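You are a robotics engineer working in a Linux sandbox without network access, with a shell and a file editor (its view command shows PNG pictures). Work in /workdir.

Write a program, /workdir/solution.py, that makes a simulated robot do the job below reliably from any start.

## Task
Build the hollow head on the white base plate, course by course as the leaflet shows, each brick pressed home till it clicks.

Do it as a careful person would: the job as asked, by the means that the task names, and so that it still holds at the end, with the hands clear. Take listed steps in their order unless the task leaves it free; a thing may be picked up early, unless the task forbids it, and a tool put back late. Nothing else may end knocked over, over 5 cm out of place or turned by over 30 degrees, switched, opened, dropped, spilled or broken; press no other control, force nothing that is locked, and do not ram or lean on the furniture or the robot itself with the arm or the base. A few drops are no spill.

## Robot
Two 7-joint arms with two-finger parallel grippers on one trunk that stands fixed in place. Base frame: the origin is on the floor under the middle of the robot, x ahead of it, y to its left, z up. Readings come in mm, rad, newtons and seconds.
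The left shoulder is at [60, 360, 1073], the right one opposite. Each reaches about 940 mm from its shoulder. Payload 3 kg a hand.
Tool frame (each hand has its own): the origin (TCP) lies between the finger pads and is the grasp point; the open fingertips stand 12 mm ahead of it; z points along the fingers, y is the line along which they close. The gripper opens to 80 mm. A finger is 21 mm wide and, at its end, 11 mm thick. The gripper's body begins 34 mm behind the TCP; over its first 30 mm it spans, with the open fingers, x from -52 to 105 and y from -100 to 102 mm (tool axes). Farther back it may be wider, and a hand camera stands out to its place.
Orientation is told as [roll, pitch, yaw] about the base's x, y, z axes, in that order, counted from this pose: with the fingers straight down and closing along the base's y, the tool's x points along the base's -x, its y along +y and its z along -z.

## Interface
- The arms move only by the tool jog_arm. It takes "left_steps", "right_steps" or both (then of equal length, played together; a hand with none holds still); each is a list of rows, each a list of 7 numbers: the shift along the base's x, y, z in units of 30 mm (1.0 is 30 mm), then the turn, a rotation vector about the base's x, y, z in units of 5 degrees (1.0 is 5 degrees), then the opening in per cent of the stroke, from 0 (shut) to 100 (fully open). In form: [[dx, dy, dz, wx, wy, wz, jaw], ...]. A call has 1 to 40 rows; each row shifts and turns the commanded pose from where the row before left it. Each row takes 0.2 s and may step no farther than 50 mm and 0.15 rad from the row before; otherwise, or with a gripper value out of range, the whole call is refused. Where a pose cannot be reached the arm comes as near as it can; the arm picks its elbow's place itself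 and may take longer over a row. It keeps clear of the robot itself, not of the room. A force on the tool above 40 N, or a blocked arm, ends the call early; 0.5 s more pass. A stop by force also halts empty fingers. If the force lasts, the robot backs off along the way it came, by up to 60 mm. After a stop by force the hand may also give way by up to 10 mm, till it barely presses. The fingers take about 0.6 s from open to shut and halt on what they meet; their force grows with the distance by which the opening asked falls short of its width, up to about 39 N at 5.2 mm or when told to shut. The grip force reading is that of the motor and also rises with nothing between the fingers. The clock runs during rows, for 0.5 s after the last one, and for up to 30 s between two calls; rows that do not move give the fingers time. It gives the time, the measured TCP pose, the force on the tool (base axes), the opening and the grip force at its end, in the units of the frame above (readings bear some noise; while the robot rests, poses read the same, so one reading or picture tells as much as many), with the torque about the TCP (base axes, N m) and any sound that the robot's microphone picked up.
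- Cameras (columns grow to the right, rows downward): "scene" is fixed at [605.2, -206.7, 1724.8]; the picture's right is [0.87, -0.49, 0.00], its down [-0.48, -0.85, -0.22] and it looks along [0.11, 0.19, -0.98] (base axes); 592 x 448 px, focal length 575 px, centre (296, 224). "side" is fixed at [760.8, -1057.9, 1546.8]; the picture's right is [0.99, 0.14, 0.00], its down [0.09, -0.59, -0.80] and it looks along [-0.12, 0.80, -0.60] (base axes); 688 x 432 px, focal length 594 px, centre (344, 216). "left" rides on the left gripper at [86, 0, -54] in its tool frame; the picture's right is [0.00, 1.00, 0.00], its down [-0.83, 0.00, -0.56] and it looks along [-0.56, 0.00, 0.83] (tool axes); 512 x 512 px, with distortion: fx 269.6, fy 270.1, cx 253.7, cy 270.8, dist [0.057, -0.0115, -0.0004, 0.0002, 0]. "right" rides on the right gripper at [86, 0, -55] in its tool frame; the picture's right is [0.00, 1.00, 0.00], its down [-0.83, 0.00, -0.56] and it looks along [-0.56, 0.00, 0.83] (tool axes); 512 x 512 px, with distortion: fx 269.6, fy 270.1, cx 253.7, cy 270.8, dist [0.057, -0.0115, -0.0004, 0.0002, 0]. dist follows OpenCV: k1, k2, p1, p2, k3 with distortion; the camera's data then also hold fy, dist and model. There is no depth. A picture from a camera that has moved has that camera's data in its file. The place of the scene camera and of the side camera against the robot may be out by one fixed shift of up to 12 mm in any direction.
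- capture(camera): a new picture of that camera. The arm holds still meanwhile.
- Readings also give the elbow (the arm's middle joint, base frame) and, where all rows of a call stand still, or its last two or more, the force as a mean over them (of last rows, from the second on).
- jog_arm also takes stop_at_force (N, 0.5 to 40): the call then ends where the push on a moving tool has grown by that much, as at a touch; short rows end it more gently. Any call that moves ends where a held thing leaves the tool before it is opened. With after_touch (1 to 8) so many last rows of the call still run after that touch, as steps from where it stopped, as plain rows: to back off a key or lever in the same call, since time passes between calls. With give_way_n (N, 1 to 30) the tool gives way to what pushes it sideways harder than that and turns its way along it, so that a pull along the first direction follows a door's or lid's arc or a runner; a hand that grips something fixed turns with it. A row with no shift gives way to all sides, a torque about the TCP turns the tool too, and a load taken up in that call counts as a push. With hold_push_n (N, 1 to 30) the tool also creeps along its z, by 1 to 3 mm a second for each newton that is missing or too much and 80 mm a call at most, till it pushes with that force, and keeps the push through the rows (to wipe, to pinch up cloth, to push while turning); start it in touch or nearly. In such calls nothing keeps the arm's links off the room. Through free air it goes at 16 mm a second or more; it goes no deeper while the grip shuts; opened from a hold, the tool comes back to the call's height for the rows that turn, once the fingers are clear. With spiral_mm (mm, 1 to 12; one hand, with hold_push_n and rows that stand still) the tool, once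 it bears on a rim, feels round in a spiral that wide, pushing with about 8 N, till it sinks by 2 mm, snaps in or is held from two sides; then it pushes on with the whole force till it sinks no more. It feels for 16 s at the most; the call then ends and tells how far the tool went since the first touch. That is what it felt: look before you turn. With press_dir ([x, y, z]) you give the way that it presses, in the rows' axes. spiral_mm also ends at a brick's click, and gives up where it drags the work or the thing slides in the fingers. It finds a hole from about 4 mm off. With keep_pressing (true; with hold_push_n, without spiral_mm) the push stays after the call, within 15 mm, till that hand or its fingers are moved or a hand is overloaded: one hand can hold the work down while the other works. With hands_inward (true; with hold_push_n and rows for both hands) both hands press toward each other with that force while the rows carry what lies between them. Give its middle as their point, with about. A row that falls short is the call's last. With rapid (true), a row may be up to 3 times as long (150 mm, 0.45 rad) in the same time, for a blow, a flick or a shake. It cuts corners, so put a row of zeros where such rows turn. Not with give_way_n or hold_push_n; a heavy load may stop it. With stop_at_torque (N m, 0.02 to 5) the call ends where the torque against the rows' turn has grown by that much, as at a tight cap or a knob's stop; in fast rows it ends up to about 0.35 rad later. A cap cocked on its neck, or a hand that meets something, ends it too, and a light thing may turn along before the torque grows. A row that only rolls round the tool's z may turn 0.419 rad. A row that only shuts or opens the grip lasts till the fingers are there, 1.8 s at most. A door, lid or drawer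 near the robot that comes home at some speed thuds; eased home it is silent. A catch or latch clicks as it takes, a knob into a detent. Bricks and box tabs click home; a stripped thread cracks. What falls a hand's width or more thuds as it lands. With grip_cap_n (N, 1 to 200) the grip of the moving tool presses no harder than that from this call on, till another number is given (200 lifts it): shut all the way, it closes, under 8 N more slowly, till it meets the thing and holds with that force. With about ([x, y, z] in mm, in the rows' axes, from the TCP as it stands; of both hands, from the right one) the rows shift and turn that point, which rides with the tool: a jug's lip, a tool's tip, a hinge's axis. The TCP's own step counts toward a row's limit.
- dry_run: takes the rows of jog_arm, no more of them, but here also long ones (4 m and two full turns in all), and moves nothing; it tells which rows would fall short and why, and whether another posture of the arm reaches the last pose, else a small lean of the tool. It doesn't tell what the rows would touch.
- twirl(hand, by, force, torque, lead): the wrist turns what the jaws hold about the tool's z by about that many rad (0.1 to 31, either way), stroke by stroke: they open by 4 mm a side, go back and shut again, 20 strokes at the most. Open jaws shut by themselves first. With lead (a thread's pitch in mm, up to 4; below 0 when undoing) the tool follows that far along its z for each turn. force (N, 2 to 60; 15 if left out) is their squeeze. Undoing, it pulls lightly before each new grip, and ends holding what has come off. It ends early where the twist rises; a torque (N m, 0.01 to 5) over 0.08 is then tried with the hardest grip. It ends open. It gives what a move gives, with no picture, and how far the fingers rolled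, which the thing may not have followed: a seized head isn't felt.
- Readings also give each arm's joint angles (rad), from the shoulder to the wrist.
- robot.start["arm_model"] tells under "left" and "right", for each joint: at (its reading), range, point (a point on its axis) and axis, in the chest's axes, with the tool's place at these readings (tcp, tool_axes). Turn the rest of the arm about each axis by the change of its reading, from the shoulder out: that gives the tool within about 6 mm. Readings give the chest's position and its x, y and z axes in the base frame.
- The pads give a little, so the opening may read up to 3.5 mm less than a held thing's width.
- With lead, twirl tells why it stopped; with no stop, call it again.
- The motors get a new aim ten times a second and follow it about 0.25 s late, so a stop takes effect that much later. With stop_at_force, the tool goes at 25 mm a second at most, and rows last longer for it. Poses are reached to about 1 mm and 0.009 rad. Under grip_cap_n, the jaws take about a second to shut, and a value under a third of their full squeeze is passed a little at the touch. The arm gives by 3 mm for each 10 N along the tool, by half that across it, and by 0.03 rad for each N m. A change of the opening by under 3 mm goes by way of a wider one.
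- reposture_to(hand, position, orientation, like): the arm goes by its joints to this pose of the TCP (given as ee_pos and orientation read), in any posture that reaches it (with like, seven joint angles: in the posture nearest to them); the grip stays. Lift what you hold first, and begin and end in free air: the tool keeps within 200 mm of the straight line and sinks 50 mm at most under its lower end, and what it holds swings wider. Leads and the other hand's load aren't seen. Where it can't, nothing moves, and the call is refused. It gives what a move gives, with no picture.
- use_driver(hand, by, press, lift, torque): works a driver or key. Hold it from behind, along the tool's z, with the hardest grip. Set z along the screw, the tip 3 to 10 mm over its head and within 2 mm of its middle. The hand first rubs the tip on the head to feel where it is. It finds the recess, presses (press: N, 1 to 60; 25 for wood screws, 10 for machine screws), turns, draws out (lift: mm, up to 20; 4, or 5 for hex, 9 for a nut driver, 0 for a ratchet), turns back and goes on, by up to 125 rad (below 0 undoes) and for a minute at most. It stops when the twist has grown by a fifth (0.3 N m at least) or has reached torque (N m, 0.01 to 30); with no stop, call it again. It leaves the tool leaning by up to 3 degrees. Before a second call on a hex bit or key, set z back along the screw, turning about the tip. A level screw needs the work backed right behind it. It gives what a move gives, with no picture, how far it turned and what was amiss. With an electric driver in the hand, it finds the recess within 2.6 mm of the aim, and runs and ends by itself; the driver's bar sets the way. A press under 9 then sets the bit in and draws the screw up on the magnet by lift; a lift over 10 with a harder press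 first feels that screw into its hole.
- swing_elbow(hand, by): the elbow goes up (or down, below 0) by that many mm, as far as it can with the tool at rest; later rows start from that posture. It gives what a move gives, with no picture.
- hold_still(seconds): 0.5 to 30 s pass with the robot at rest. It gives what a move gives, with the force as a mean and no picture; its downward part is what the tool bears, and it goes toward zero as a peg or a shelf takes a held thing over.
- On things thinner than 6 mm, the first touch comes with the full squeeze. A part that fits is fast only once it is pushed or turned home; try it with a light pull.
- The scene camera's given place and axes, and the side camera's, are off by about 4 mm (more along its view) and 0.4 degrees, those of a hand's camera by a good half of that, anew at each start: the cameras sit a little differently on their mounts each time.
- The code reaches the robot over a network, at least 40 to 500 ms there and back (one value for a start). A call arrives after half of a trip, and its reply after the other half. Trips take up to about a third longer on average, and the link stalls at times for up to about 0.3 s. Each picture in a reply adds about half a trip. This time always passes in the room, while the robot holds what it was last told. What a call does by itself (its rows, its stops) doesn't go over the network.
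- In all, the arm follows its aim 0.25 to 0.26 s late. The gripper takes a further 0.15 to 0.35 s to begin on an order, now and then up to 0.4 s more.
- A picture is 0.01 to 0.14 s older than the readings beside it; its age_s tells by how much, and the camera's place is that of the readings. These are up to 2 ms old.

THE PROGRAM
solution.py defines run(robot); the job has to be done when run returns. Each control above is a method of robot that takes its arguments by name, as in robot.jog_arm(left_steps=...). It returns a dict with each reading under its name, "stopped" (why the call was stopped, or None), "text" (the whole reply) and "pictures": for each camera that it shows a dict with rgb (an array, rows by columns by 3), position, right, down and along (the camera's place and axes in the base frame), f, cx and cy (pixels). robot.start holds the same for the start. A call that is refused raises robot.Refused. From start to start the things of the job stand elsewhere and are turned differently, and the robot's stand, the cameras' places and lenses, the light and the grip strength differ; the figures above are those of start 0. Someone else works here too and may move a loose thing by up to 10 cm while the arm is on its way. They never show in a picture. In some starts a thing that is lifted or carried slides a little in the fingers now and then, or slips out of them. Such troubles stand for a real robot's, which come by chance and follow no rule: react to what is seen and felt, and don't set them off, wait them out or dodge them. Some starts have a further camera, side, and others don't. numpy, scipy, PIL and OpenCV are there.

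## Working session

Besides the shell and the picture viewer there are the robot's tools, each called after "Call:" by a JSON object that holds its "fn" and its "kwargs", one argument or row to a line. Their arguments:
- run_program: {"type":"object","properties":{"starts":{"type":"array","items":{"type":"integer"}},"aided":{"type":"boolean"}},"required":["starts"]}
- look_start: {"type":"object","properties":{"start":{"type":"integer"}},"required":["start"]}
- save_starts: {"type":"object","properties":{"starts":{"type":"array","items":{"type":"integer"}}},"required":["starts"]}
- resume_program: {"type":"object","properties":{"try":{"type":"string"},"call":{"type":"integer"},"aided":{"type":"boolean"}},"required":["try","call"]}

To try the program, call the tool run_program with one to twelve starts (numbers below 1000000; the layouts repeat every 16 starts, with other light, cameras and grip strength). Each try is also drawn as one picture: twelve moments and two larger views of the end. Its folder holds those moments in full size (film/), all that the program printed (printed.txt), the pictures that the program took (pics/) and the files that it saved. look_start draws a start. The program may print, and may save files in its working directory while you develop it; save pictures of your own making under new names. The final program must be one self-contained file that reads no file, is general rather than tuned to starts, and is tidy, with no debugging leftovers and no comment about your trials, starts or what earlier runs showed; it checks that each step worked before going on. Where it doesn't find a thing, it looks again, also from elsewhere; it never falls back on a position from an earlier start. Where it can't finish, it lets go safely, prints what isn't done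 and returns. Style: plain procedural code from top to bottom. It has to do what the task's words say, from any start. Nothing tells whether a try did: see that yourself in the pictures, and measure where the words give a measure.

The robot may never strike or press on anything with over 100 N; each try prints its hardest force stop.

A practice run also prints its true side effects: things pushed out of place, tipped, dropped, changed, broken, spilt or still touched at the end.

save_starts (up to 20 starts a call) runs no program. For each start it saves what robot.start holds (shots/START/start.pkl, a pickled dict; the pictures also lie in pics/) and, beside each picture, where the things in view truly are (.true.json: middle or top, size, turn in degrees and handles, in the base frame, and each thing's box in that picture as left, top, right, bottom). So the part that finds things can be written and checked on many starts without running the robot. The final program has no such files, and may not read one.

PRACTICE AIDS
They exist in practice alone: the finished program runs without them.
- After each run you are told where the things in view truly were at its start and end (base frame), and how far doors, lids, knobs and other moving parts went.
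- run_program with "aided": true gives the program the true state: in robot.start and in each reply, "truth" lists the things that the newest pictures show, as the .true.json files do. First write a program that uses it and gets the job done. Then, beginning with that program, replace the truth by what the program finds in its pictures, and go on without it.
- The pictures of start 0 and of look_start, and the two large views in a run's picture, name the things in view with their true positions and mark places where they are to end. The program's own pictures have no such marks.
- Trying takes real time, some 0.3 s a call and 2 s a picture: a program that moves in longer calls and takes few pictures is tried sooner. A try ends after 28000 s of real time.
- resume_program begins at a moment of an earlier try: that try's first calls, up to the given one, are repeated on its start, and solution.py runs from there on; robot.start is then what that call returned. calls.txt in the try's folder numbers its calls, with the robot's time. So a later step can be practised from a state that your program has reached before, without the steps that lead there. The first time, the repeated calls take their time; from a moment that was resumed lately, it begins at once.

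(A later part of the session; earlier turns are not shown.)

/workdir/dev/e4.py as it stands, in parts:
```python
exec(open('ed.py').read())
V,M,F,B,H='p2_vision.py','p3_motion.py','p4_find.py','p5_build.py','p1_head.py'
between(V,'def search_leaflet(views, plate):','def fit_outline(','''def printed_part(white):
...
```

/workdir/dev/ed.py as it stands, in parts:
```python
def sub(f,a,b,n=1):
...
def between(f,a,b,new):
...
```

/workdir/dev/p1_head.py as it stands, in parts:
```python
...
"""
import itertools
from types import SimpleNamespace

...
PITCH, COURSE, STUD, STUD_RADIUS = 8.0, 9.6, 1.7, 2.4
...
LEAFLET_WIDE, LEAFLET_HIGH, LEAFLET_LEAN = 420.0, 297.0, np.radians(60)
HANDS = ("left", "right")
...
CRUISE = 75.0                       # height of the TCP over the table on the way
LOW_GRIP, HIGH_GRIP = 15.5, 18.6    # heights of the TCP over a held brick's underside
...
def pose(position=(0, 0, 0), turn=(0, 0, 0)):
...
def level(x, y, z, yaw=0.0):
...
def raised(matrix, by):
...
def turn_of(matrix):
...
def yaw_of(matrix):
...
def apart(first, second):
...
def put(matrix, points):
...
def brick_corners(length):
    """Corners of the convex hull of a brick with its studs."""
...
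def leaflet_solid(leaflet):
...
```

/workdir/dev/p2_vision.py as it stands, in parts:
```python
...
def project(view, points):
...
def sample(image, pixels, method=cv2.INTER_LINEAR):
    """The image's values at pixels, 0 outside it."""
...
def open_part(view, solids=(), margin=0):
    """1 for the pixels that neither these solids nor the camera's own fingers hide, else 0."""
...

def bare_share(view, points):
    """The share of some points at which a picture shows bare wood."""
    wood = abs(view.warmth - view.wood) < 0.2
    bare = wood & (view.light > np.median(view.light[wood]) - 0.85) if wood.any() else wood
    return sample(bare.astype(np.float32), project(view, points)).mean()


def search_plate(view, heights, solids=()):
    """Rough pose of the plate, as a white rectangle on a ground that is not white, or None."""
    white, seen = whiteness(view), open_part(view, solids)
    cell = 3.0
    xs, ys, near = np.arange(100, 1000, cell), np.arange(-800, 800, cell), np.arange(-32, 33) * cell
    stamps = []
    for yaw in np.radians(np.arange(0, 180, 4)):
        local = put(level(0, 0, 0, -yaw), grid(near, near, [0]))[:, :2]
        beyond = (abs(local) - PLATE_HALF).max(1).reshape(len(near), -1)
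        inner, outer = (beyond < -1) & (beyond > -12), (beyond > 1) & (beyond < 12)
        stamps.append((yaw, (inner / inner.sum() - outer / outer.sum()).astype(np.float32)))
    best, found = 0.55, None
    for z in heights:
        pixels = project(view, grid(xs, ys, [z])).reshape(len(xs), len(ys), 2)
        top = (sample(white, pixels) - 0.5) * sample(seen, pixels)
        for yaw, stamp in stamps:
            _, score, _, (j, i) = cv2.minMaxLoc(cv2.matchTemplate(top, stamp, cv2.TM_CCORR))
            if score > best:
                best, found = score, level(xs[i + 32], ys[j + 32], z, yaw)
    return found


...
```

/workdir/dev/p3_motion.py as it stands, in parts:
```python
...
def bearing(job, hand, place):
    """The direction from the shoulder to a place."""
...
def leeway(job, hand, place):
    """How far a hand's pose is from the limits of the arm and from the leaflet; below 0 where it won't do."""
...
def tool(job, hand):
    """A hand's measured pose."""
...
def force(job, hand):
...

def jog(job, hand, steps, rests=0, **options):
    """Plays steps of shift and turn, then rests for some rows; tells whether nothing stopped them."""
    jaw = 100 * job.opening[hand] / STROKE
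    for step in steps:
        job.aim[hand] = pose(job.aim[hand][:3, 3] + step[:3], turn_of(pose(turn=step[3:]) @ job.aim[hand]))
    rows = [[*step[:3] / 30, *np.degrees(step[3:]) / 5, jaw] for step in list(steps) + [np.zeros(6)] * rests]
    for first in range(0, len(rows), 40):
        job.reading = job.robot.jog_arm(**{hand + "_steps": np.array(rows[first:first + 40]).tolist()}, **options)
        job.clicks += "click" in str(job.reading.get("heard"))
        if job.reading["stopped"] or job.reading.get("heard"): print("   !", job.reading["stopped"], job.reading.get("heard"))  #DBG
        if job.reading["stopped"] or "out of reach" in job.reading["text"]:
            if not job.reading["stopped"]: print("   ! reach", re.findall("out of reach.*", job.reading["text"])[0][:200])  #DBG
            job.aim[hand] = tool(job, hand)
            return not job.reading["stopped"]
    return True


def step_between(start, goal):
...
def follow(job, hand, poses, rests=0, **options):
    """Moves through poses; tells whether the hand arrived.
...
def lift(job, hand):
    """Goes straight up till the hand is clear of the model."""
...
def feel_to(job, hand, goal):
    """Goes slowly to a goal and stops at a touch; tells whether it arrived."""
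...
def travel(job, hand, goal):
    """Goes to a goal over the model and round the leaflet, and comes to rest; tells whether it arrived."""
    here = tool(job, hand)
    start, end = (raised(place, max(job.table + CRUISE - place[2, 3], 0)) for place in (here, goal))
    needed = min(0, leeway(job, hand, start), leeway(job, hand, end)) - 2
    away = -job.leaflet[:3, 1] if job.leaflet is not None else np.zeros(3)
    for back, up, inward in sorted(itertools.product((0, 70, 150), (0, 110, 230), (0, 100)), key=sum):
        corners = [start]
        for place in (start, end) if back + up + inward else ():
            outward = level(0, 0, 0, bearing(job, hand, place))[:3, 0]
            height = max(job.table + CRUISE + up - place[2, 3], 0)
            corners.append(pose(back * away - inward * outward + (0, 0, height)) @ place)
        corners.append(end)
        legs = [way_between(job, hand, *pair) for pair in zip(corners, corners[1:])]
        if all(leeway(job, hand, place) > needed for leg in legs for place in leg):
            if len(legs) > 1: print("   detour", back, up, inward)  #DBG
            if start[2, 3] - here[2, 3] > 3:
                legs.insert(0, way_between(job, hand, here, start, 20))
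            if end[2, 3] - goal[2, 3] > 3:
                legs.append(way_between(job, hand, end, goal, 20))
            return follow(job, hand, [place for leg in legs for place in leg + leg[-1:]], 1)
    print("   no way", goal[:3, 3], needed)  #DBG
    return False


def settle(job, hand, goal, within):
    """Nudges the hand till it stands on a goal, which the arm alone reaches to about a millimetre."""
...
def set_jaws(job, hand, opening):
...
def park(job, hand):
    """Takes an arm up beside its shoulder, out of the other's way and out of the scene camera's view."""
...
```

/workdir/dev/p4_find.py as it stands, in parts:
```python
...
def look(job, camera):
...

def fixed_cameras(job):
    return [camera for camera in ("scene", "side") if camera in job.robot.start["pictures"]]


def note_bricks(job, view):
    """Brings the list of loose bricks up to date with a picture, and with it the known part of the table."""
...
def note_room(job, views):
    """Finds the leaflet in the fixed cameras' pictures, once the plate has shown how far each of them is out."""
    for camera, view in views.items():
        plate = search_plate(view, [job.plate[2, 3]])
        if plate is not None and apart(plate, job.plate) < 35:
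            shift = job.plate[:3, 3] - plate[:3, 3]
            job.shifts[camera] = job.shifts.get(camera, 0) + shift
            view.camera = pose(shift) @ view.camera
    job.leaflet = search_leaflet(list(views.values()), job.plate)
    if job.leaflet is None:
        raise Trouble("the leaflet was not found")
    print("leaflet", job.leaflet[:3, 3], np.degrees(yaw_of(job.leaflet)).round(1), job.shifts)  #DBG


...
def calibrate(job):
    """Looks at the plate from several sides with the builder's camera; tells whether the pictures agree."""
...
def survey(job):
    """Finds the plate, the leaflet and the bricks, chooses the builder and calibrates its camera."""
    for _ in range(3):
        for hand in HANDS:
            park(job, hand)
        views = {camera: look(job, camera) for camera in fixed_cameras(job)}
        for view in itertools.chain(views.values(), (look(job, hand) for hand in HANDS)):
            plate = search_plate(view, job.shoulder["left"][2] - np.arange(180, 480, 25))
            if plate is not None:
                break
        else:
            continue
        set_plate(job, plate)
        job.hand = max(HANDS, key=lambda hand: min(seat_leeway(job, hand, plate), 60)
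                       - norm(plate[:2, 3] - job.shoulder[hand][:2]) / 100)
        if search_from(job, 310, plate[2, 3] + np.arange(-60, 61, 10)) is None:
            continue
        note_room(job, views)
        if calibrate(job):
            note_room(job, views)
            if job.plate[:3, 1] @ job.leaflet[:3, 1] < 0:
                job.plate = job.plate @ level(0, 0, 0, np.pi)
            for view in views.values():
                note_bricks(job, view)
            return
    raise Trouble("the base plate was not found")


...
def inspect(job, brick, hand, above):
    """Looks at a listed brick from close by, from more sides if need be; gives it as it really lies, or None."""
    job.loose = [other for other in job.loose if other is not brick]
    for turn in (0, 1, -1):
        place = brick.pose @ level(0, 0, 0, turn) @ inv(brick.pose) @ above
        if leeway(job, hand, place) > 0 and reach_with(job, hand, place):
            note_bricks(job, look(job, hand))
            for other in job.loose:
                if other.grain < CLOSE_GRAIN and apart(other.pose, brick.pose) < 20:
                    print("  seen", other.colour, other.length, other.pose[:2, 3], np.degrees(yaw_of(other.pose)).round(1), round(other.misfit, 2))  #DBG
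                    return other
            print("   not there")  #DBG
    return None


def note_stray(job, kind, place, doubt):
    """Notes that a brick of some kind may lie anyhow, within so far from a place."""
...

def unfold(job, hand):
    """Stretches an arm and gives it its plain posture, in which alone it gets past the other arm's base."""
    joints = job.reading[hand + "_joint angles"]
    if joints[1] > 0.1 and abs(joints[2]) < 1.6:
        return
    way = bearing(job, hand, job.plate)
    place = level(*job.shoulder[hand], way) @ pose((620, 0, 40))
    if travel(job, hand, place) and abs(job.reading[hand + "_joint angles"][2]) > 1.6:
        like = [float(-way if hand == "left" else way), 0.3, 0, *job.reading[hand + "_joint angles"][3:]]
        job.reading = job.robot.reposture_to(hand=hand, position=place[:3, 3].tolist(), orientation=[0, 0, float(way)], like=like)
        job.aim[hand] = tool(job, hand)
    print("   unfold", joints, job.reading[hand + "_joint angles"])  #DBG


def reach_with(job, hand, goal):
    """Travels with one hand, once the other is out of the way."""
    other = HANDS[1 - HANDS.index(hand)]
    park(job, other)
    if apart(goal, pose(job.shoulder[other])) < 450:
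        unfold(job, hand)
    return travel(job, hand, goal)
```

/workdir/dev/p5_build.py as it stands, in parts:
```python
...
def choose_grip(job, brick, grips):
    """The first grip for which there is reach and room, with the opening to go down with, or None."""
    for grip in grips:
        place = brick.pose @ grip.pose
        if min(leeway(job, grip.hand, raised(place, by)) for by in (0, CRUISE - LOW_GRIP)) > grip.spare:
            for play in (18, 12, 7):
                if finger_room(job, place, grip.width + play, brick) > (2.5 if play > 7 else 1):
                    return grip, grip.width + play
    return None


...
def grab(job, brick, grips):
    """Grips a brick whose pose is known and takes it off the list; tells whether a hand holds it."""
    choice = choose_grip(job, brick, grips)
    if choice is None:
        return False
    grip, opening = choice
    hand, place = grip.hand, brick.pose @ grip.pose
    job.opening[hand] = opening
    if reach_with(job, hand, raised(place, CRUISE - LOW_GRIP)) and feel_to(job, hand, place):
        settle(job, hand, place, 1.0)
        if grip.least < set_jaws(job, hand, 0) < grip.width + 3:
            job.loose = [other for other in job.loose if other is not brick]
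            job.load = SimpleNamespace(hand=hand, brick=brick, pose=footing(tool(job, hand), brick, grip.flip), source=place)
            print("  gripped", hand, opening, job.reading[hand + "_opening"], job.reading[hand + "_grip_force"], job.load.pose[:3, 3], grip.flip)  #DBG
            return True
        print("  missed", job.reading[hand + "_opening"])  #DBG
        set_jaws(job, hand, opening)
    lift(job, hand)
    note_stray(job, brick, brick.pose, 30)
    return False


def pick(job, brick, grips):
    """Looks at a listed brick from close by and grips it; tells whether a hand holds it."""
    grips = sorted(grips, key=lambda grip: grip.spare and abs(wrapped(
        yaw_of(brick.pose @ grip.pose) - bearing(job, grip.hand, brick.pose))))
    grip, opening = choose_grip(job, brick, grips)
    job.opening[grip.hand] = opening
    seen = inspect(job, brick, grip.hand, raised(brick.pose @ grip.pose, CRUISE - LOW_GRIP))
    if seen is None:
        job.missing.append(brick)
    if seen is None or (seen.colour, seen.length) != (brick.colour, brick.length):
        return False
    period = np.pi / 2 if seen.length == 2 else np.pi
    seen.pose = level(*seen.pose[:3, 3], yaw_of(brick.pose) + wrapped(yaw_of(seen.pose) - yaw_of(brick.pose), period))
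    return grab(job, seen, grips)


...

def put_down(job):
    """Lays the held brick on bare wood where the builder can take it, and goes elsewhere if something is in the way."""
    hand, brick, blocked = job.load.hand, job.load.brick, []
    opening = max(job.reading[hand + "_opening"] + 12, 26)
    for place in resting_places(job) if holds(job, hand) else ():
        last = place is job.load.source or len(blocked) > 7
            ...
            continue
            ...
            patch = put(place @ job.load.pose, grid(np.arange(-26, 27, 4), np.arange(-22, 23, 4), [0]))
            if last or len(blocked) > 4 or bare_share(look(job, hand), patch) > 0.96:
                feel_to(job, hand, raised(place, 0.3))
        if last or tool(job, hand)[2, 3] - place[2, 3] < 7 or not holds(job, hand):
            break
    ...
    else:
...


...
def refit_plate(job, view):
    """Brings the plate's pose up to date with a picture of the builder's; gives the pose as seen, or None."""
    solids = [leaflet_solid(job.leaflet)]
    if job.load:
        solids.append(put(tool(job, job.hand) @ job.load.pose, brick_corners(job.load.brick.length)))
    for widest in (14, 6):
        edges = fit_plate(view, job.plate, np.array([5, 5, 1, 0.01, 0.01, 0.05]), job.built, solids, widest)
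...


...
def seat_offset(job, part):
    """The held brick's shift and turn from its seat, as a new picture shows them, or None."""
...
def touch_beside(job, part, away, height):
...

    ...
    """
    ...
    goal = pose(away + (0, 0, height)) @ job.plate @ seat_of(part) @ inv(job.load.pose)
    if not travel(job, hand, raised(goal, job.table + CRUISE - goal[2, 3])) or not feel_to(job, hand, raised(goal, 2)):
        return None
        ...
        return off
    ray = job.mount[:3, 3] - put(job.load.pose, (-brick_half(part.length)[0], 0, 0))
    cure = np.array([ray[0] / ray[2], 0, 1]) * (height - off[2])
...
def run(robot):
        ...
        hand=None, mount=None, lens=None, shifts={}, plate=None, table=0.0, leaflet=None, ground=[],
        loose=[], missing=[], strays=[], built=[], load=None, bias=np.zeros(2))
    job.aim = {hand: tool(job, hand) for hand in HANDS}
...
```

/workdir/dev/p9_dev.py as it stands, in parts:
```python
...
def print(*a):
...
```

```bash
cd /workdir/dev; for s in 103 108 114; do grep -A1 "put down" ../runs/027_start$s/dbg.txt | grep -v "^--" | cut -c1-60 | paste - - | head -12; echo; done; awk '/== part 15/,/== part 17/' ../runs/027_start101/dbg.txt | grep -v "^   plate\|short\|settled" | cut -c1-150 | head -70
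```

```text
  put down at [ 695.45 -135.86  755.93]	  picture 137 right
  put down at [497.91 252.7  755.5 ]	  picture 258 right
  put down at [506.23 207.58 755.5 ]	  picture 260 right
  put down at [462.07 228.35 755.5 ]	  picture 262 right
  put down at [470.55 183.41 755.5 ]	  picture 264 right
  put down at [505.55 159.97 755.5 ]	  picture 266 right
  put down at [543.47 182.28 755.5 ]	  picture 272 right
  put down at [595.71 104.69 756.14]	  picture 330 right
  put down at [560.84 188.37 757.2 ]	  picture 542 right

  put down at [581.1  347.29 755.  ]	  picture 210 left
  put down at [594.68 385.8  755.  ]	  picture 212 left
  put down at [545.34 371.   755.  ]	  picture 214 left
  put down at [597.   296.65 755.  ]	  picture 216 left
  put down at [608.38 248.86 755.  ]	  picture 218 left
  put down at [571.97 225.04 755.  ]	  picture 224 left
  put down at [742.87  27.74 754.9 ]	  picture 312 left
  put down at [682.05 -89.83 757.1 ]	  picture 423 left
  put down at [719.11 -44.06 757.1 ]	  picture 463 right
  put down at [670.86 148.33 755.3 ]	   short [-1.94  3.43 -2.9  -0.   -0.   -0.  ]

  put down at [798.81 137.76 758.5 ]	  picture 269 left
  put down at [774.83 173.75 758.5 ]	  picture 271 left
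  put down at [763.06  41.71 758.5 ]	  picture 273 left
  put down at [751.15 209.73 758.5 ]	  picture 275 left
  put down at [690.72 -18.18 758.5 ]	  picture 277 left
  put down at [715.16 233.73 758.5 ]	  picture 283 left
  put down at [760.38  40.65 757.9 ]	  picture 313 right
  put down at [726.6  -29.98 756.6 ]	  picture 371 left
  put down at [714.57 -42.31 754.7 ]	  picture 453 right
  put down at [714.46 -42.48 756.2 ]	  picture 490 right

== part 15 black 4 call 418 t 751.6 loose 3 16:56:44
  picture 420 right
  seen black 4 [ 816.   -109.04] 66.8 0.42
  gripped right 33.7999999999995 14.5 43.1 [  7.87   0.1  -15.75] 0.0
  put down at [ 784.78 -144.61  756.1 ]
  picture 427 right
  picture 432 right
  seen black 4 [ 787.61 -135.86] 65.2 0.26
  gripped right 34.0 14.4 42.9 [  0.37   0.66 -15.39] 0
  picture 440 right
  plate [518.75 -46.27] -52.48 end 0.09999999999999698
  picture 448 right
    off [1.05 3.14 4.39] [-5.39 -2.25  7.38] [-0.2   0.02 -0.06] [518.57 -46.21]
  picture 451 right
  plate [518.63 -46.55] -52.44 end 0.13999999999999702
  picture 459 right
    off [1.24 3.18 4.27] [-3.47 -3.09  1.72] [ 0.01  0.22 -0.05] [518.64 -46.13]
  put down at [607.96   7.07 755.8 ]
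  picture 462 right
  put down at [583.93  43.06 755.8 ]
  picture 465 right
  picture 470 right
  seen black 4 [583.74  42.23] 128.2 0.41
  gripped right 34.0 14.4 43.2 [ -0.31   0.36 -16.19] 0
  picture 477 right
  plate [518.87 -46.5 ] -52.45 end 0.49999999999999734
  picture 485 right
    off [0.88 2.06 3.4 ] [-2.71  0.54 -0.31] [-0.12  0.22  0.13] [518.26 -46.37]
  picture 488 right
  plate [518.6  -46.54] -52.48 end 0.17999999999999705
  picture 496 right
    off [0.51 1.9  3.72] [-2.83 -0.4  -0.4 ] [-0.04 -0.05  0.23] [518.39 -46.37]
  put down at [608.13   6.84 756.6 ]
  picture 499 right
  put down at [584.12  42.84 756.6 ]
  picture 502 right
  put down at [644.14 -29.17 756.6 ]
  picture 505 right
  picture 510 right
  seen black 4 [642.65 -30.07] 122.2 0.29
  gripped right 34.0 14.5 42.5 [  0.13  -0.63 -16.3 ] 0
  picture 517 right
  plate [518.74 -46.54] -52.49 end 0.09999999999999698
  picture 525 right
    off [0.59 1.6  3.56] [-2.23  0.13 -1.94] [ 0.42  0.21 -0.01] [518.71 -46.42]
  picture 528 right
  plate [518.72 -46.37] -52.48 end 0.13999999999999702
  picture 536 right
    off [0.22 2.22 2.99] [-2.64 -0.46 -1.96] [ 0.04 -0.18  0.19] [518.5  -46.36]
  picture 538 right
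    off [ 0.21 -0.57  0.69] [-2.46 -0.96 -1.95] [-0.16 -0.42  1.2 ] [518.66 -46.34]
    press [-0.52 -0.4  -4.  ] [ 0.21 -0.23  0.52] [-0.56 -4.21 -1.94] [-1.7  -1.27 10.28]
    press [-1.76 -1.28 -8.  ] [ 0.15 -0.31  0.42] [ 0.29 -8.6  -1.92] [-0.95 -2.31 17.96]
    press [ -2.89  -2.3  -12.  ] [ 0.15 -0.31  0.42] [ 4.67 -7.76 -3.93] [ 0.93 -0.81 23.11]
    press [ -3.74  -3.11 -16.  ] [ 0.13 -0.17  0.22] [0.37 2.8  1.05] [-0.75 -1.04 31.4 ]
    press [ -4.35  -3.61 -18.02] [ 0.13 -0.17  0.22] [0.   0.   1.05] [-1.35 -0.14 34.83]
    eased [ 0.09 -0.39  0.32] [0.11 0.03 0.84]
  picture 548 right
    press [-0.51 -0.37 -4.  ] [-0.11 -0.11  1.1 ] [ 1.95  4.02 -0.  ] [0.38 0.13 3.6 ]
    press [-1.44 -1.03 -8.  ] [-0.11 -0.11  1.  ] [ 3.6   0.24 -0.01] [-0.62  0.08 11.29]
    press [ -2.52  -1.7  -12.  ] [-0.04 -0.03  1.  ] [2.14 5.42 0.  ] [-1.41 -0.49 19.27]
    press [ -3.72  -2.45 -16.  ] [-0.12  0.04  0.9 ] [ 4.39  0.85 -0.01] [-1.26 -2.13 27.51]
    press [ -4.83  -3.41 -19.74] [-0.12  0.04  0.9 ] [ 3.97  3.04 -2.01] [-0.2  -1.13 34.08]
    press [ -5.07  -3.72 -20.58] [-0.06  0.11  0.9 ] [ 3.97  3.04 -2.01] [-1.03 -1.77 36.46]
    eased [-0.15 -0.82  2.2 ] [-0.03 -0.02  0.1 ]
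  regrip
  put down at [607.37   7.85 757.98]
  picture 566 right
  picture 571 right
  seen black 4 [606.02   8.07] 126.0 0.34
```

```bash
cd /workdir/dev; awk '/== part 15/,/== part 17/' ../runs/027_start101/dbg.txt | grep -v "^   plate\|short\|settled\|picture" | cut -c1-190 | tail -n +44 | head -50; awk '/== part 12/,/== part 17/' ../runs/027_start101/dbg.txt | grep "short\|== part\|click" | cut -c1-32 | awk '{printf "%s ", $0} /part/{print ""}' | cut -c1-400; python3 show.py 27_103 258 260 262 264 266 272
```

```text
  seen black 4 [606.02   8.07] 126.0 0.34
  gripped right 34.0 14.3 42.5 [  0.03  -0.31 -15.89] 0
  plate [518.77 -46.59] -52.49 end 0.37999999999999723
    off [-0.28  1.6   3.13] [ 3.27 -0.69 -1.15] [-0.04  0.04  0.11] [518.76 -46.24]
  plate [518.81 -46.37] -52.47 end 0.17999999999999705
    off [0.25 1.11 1.97] [ 4.52 -3.12 -0.54] [-0.16  0.37  0.11] [518.76 -46.38]
    off [-0.47  0.31  1.63] [-0.95  1.49 -0.18] [-0.55 -0.11  2.24] [518.83 -46.12]
    off [-0.43  0.14  1.62] [-0.6   1.77 -0.39] [-0.25 -0.26  2.78] [518.95 -46.1 ]
    off [0.01 0.01 1.38] [-0.39  2.93  1.06] [ 0.14 -0.26  0.97] [519.1  -45.95]
    press [-0.47 -0.38 -4.  ] [ 0.09 -0.03  0.83] [ 2.01 -0.98  4.07] [-0.3  -0.02  8.19]
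    press [-1.51 -1.06 -8.  ] [ 0.03 -0.11  0.73] [ 5.85 -4.34  3.08] [-0.9  -0.54 15.98]
    press [ -2.63  -1.83 -12.  ] [-0.03 -0.19  0.83] [ 1.21 -1.59 -1.93] [-0.39  0.35 23.15]
   ! None click
    press [ -3.68  -2.45 -16.  ] [-0.06 -0.05 -0.47] [-1.59 -1.22  2.07] [-0.58  0.2  28.76]
    eased [ 0.01 -1.11 -0.27] [-0.12 -0.18  0.53]
  clicked; bias [-0.17 -0.19]
== part 16 yellow 3 call 610 t 1074.6 loose 2 17:02:40
  seen yellow 3 [470.8   44.17] 54.0 0.47
  gripped right 34.0 14.3 42.7 [  0.2   -0.86 -16.09] 0
  plate [518.62 -46.58] -52.73 end 0.9399999999999977
    off [-2.98 -1.33  2.13] [ 7.31 -3.49 -1.32] [0.09 0.01 0.07] [518.17 -46.84]
    off [ 0.08 -0.25  1.3 ] [ 6.94 -4.17 -0.84] [ 0.16 -0.1   1.91] [518.09 -47.  ]
    press [-0.93 -0.74 -4.  ] [ 0.07 -0.13  1.07] [-1.78 -2.61  0.17] [-0.99 -0.1  10.89]
    press [-2.03 -1.49 -8.  ] [ 0.17 -0.33  1.07] [ 6.65 -8.76  0.17] [ 0.22  0.58 18.63]
    press [ -2.95  -2.13 -12.  ] [ 0.01 -0.2   0.77] [ 7.03 -5.96 -1.84] [ 0.94 -1.41 26.65]
    press [ -3.76  -3.07 -16.  ] [-0.17  0.06  0.47] [10.03 -4.95 -1.86] [-1.24 -1.39 34.73]
    press [ -4.08  -3.38 -16.56] [-0.23 -0.02  0.37] [ 7.03 -5.96 -1.84] [ 0.71  0.63 34.38]
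   ! stopped in row 5 (right hand): the force on the tool passed its limit at 40 N (the readings are from after the stop); the commanded pose is now the measured one click
    press [ -4.15  -3.41 -17.27] [-0.23 -1.02 -2.53] [ 0.39  2.8  -1.83] [ 0.13  0.33 35.49]
  clicked; bias [-0.21 -0.09]
== part 17 yellow 3 call 638 t 1126.2 loose 1 17:03:26
== part 12 yellow 2 call 326 t 5 
   short [ 1.91  0.33 -5.2  -0.     short [ 2.43 -0.48 -5.2   0.     short [ 1.73 -0.78 -4.4  -0.     short [ 1.8  -0.62 -4.6  -0.0    short [ 0.68 -0.91 -5.3  -0.     short [ 1.38 -1.51 -4.7  -0.     ! None click   clicked; bias [-0.25 -0.17]    short [ 1.6  0.  -4.7 -0.   0 == part 13 black 2 call 352 t 64 
   short [ 1.62 -1.16 -4.6  -0.     short [ 1.38 -1.08 -4.4  -0.     short [ 0.78 -1.08 -4.5  -0.     short [ 0.84 -1.19 -4.9   0.     short [ 1.35 -1.95 -4.8   0.0    short [ 1.35 -1.25 -5.5  -0.     short [ 1.   -1.2  -4.83  0.     short [ 1.  -1.  -4.8  0.   0    short [ 0.44 -1.37 -5.2   0.     short [ 1.04 -0.97 -5.7   0.     ! None click    short [ 0.1 -1.8 -5.   0.  -0 == part 14 black 4 ca
   short [ 1.14 -0.3  -4.4  -0.     short [ 0.94 -1.12 -4.4  -0.     short [ 0.84 -0.92 -5.2  -0.     short [ 1.24 -0.82 -4.9   0.     short [ 1.35  0.13 -5.6  -0.     short [ 0.95 -0.47 -5.3  -0.     ! None click   clicked; bias [-0.17 -0.19]    short [ 1.3 -0.9 -5.5  0.  -0 == part 15 black 4 call 418 t 75 
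   short [ 0.03 -1.34 -5.3   0.     short [-0.16 -1.19 -5.6   0.     short [ 0.24 -0.49 -6.4   0.     short [-0.02 -0.61 -5.1  -0.     short [ 0.38 -1.21 -6.3  -0.     short [ 0.4 -0.2 -5.9 -0.   0    short [ 1.03 -1.15 -6.2  -0.     short [ 0.31 -0.96 -6.4  -0.     short [ 0.31 -1.46 -6.8  -0.     short [-0.17  0.29 -6.7   0.     short [ 0.38  0.32 -7.1   0.     short [-0.82  0.42 -7.8   0.     s
   short [ 1.62  0.23 -5.8  -0.     short [ 1.7   0.67 -5.8  -0.     short [ 1.9   0.47 -5.6  -0.     short [ 1.47  0.92 -5.3  -0.     short [ 2.05  0.56 -4.9  -0.     short [ 2.85  0.96 -4.8  -0.     ! stopped in row 5 (right han   clicked; bias [-0.21 -0.09] == part 17 yellow 3 call 638 t 1 
```

View /workdir/view/a.png

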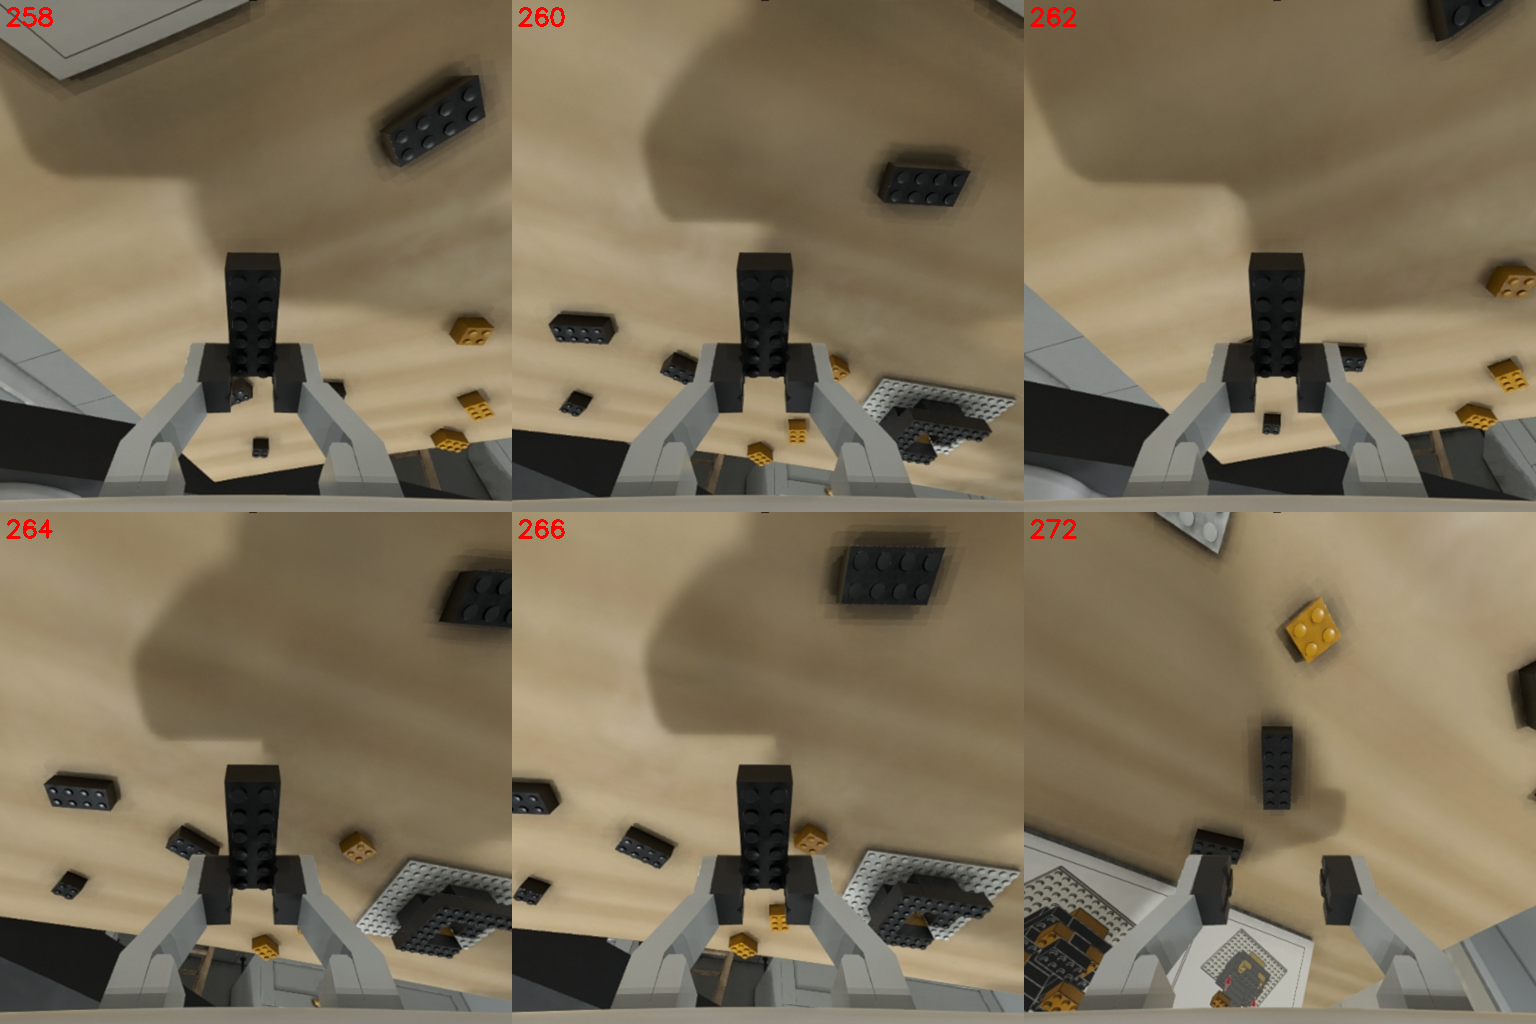

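```bash
cd /workdir/dev; mkdir -p old/r27; cp p*.py old/r27; cat > e5.py <<'E'
exec(open('ed.py').read())
V,M,F,B,H='p2_vision.py','p3_motion.py','p4_find.py','p5_build.py','p1_head.py'

between(V,'def bare_share(view, points):','def search_plate(','''def bare_share(view, points, solids=()):
    """The share of some points at which a picture shows bare wood, those behind these solids left out."""
    wood = abs(view.warmth - view.wood) < 0.2
    bare = wood & (view.light > np.median(view.light[wood]) - 0.85) if wood.any() else wood
    pixels = project(view, points)
    weights = sample(open_part(view, solids, 6), pixels)
    return (sample(bare.astype(np.float32), pixels) * weights).sum() / max(weights.sum(), len(points) / 2)


''')
sub(B,'''            if last or len(blocked) > 4 or bare_share(look(job, hand), patch) > 0.96:
''','''            if last or len(blocked) > 4 or bare_share(look(job, hand), patch, [held_solid(job)]) > 0.96:
''')
sub(B,'''def put_down(job):''','''def held_solid(job):
    return put(tool(job, job.load.hand) @ job.load.pose, brick_corners(job.load.brick.length))


def put_down(job):''')
sub(B,'''    solids = [leaflet_solid(job.leaflet)]
    if job.load:
        solids.append(put(tool(job, job.hand) @ job.load.pose, brick_corners(job.load.brick.length)))
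''','''    solids = [leaflet_solid(job.leaflet)] + ([held_solid(job)] if job.load else [])
''')

# --- the commanded pose follows the measured one
sub(M,'''def jog(job, hand, steps, rests=0, **options):''','''def stepped(place, step):
    return pose(place[:3, 3] + step[:3], turn_of(pose(turn=step[3:]) @ place))


def jog(job, hand, steps, rests=0, **options):''')
sub(M,"pose(job.aim[hand][:3, 3] + step[:3], turn_of(pose(turn=step[3:]) @ job.aim[hand]))","stepped(job.aim[hand], step)")
sub(M,'''    """Goes to a goal over the model and round the leaflet, and comes to rest; tells whether it arrived."""
''','''    """Goes to a goal over the model and round the leaflet, and comes to rest; tells whether it arrived.

    The reckoning of the commanded pose drifts, so it is drawn toward the measured pose at each arrival.
    """
''')
sub(M,'''            return follow(job, hand, [place for leg in legs for place in leg + leg[-1:]], 1)
''','''            arrived = follow(job, hand, [place for leg in legs for place in leg + leg[-1:]], 1)
            job.aim[hand] = stepped(job.aim[hand], 0.35 * step_between(job.aim[hand], tool(job, hand)))
            return arrived
''')

# --- touch
between(B,'''    if not travel(job, hand, raised(goal, job.table + CRUISE - goal[2, 3])) or not feel_to''','    ray = job.mount','''    if not travel(job, hand, raised(goal, job.table + CRUISE - goal[2, 3])) or not feel_to(job, hand, raised(goal, 2.5)):
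        return None
    settle(job, hand, raised(goal, 2), 0.9)
    for count in range(7):
        jog(job, hand, [np.array([0, 0, -0.5 if count else -1.5, 0, 0, 0])] * 2, 3)
        if force(job, hand)[2] > 1.2:
            break
    off = seat_offset(job, part)
    if off is None or off[2] > height + 1.3:
        return None
    if norm(off[:2]) < (1 if height == STUD else 2):
        return off
    if off[2] < height - 1.3 or force(job, hand)[2] < 0.8:
        return None
''')

# --- posture and reach
between(F,'def unfold(job, hand):','    return travel(job, hand, goal)','''def unfold(job, hand):
    """Takes an arm up, and by its joints into its plain posture, stretched toward the plate with the elbow on top."""
    here, way = tool(job, hand), bearing(job, hand, job.plate)
    stretch = np.clip(apart(here, pose(job.shoulder[hand])), 380, 600)
    if here[2, 3] < job.shoulder[hand][2]:
        up = level(*job.shoulder[hand], bearing(job, hand, here)) @ pose((stretch, 0, 40))
        travel(job, hand, level(*up[:3, 3], yaw_of(here)))
    print("   unfold", job.reading[hand + "_joint angles"], tool(job, hand)[:3, 3])  #DBG
    if tool(job, hand)[2, 3] > job.table + LEAFLET_HIGH + 30:
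        place = level(*job.shoulder[hand], way) @ pose((600, 0, 40))
        with contextlib.suppress(job.robot.Refused):
            job.reading = job.robot.reposture_to(
                hand=hand, position=place[:3, 3].tolist(), orientation=[0, 0, float(way)],
                like=[float(-way if hand == "left" else way), 0.15, 0, 1.75, 0, 1.25, 0])
        job.aim[hand] = tool(job, hand)
        print("    now", job.reading[hand + "_joint angles"], tool(job, hand)[:3, 3])  #DBG


def reach_with(job, hand, goal):
    """Travels with one hand, once the other is out of the way; tells whether it arrived.

    Only in its plain posture does an arm get past the other's base. A goal that it misses even so is barred.
    """
    other = HANDS[1 - HANDS.index(hand)]
    park(job, other)
    _, lean, swing, *_ = job.reading[hand + "_joint angles"]
    if apart(goal, pose(job.shoulder[other])) < 450 and (lean < 0.1 or abs(swing) > 0.7):
        unfold(job, hand)
    for attempt in range(2):
        if attempt:
            unfold(job, hand)
        if travel(job, hand, goal):
            return True
        if job.reading["stopped"]:
            return False
    job.barred.append((hand, goal))
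''')
sub(F,'''    job.barred.append((hand, goal))
    return travel(job, hand, goal)''','''    job.barred.append((hand, goal))
    return False''')
sub(H,"import itertools\n","import contextlib\nimport itertools\n")
sub(B,"loose=[], missing=[], strays=[], built=[]","loose=[], missing=[], strays=[], barred=[], built=[]")
sub(B,'''        place = brick.pose @ grip.pose
        if min(leeway(job, grip.hand''','''        place = brick.pose @ grip.pose
        if any(hand == grip.hand and apart(other, place) < 30 and norm(step_between(other, place)[3:]) < 0.8
               for hand, other in job.barred):
            continue
        if min(leeway(job, grip.hand''')
sub(B,'''            job.loose = [other for other in job.loose if other is not brick]
            job.load = Simple''','''            job.loose, job.barred = [other for other in job.loose if other is not brick], []
            job.load = Simple''')
sub(B,'''        set_jaws(job, hand, opening)
    lift(job, hand)
    note_stray(job, brick, brick.pose, 30)''','''        set_jaws(job, hand, opening)
    else:
        job.barred.append((hand, place))
    lift(job, hand)
    note_stray(job, brick, brick.pose, 30)''')
sub(B,'''    seen = inspect(job, brick, grip.hand, raised(brick.pose @ grip.pose, CRUISE - LOW_GRIP))
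''','''    above = raised(brick.pose @ grip.pose, CRUISE - LOW_GRIP)
    if not reach_with(job, grip.hand, above):
        return False
    seen = inspect(job, brick, grip.hand, above)
''')
sub(F,'''    """Looks at a listed brick from close by, from more sides if need be; gives it as it really lies, or None."""''',
      '''    """Looks at a listed brick from above it, from more sides if need be; gives it as it really lies, or None."""''')
sub(F,'''@ inv(brick.pose) @ above
        if leeway(job, hand, place) > 0 and reach_with(job, hand, place):''','''@ inv(brick.pose) @ above
        if turn == 0 or (leeway(job, hand, place) > 0 and travel(job, hand, place)):''')

# --- overview
sub(F,'''def fixed_cameras(job):
    return [camera for camera in ("scene", "side") if camera in job.robot.start["pictures"]]
''','''def overview(job):
    """The fixed cameras' pictures, with both arms out of their way."""
    for hand in HANDS:
        park(job, hand)
    return {camera: look(job, camera) for camera in ("scene", "side") if camera in job.robot.start["pictures"]}
''')
sub(F,'''        for hand in HANDS:
            park(job, hand)
        views = {camera: look(job, camera) for camera in fixed_cameras(job)}
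''','''        job.shifts = {}
        views = overview(job)
''')
sub(F,'''        if calibrate(job):
            note_room(job, views)
''','''        if calibrate(job):
            job.shifts = {}
            views = overview(job)
            note_room(job, views)
''')
sub(F,'''            shift = job.plate[:3, 3] - plate[:3, 3]
            job.shifts[camera] = job.shifts.get(camera, 0) + shift
            view.camera = pose(shift) @ view.camera
''','''            job.shifts[camera] = job.plate[:3, 3] - plate[:3, 3]
            view.camera = pose(job.shifts[camera]) @ view.camera
''')
sub(F,'''    for hand in HANDS:
        park(job, hand)
    for camera in fixed_cameras(job):
        note_bricks(job, look(job, camera))
''','''    job.barred = []
    for view in overview(job).values():
        note_bricks(job, view)
''')
E
python3 e5.py && python3 mk.py dev; grep -n "fixed_cameras" p*.py; sed -n '/^def touch_beside/,/^def seek/p' p5_build.py
```

```text
1587 lines
def touch_beside(job, part, away, height):
    """Rests the held brick on studs beside its seat, which shows how high it lies in the fingers.

    Gives its offset from the seat, or None where it comes to rest at another height.
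    """
    hand = job.hand
    goal = pose(away + (0, 0, height)) @ job.plate @ seat_of(part) @ inv(job.load.pose)
    if not travel(job, hand, raised(goal, job.table + CRUISE - goal[2, 3])) or not feel_to(job, hand, raised(goal, 2.5)):
        return None
    settle(job, hand, raised(goal, 2), 0.9)
    for count in range(7):
        jog(job, hand, [np.array([0, 0, -0.5 if count else -1.5, 0, 0, 0])] * 2, 3)
        if force(job, hand)[2] > 1.2:
            break
    off = seat_offset(job, part)
    if off is None or off[2] > height + 1.3:
        return None
    if norm(off[:2]) < (1 if height == STUD else 2):
        return off
    if off[2] < height - 1.3 or force(job, hand)[2] < 0.8:
        return None
    ray = job.mount[:3, 3] - put(job.load.pose, (-brick_half(part.length)[0], 0, 0))
    cure = np.array([ray[0] / ray[2], 0, 1]) * (height - off[2])
    job.load.pose = pose(cure) @ job.load.pose
    off[:3] += tool(job, hand)[:3, :3] @ cure
    return off


def seek(job, part, off, height, sinks):
```

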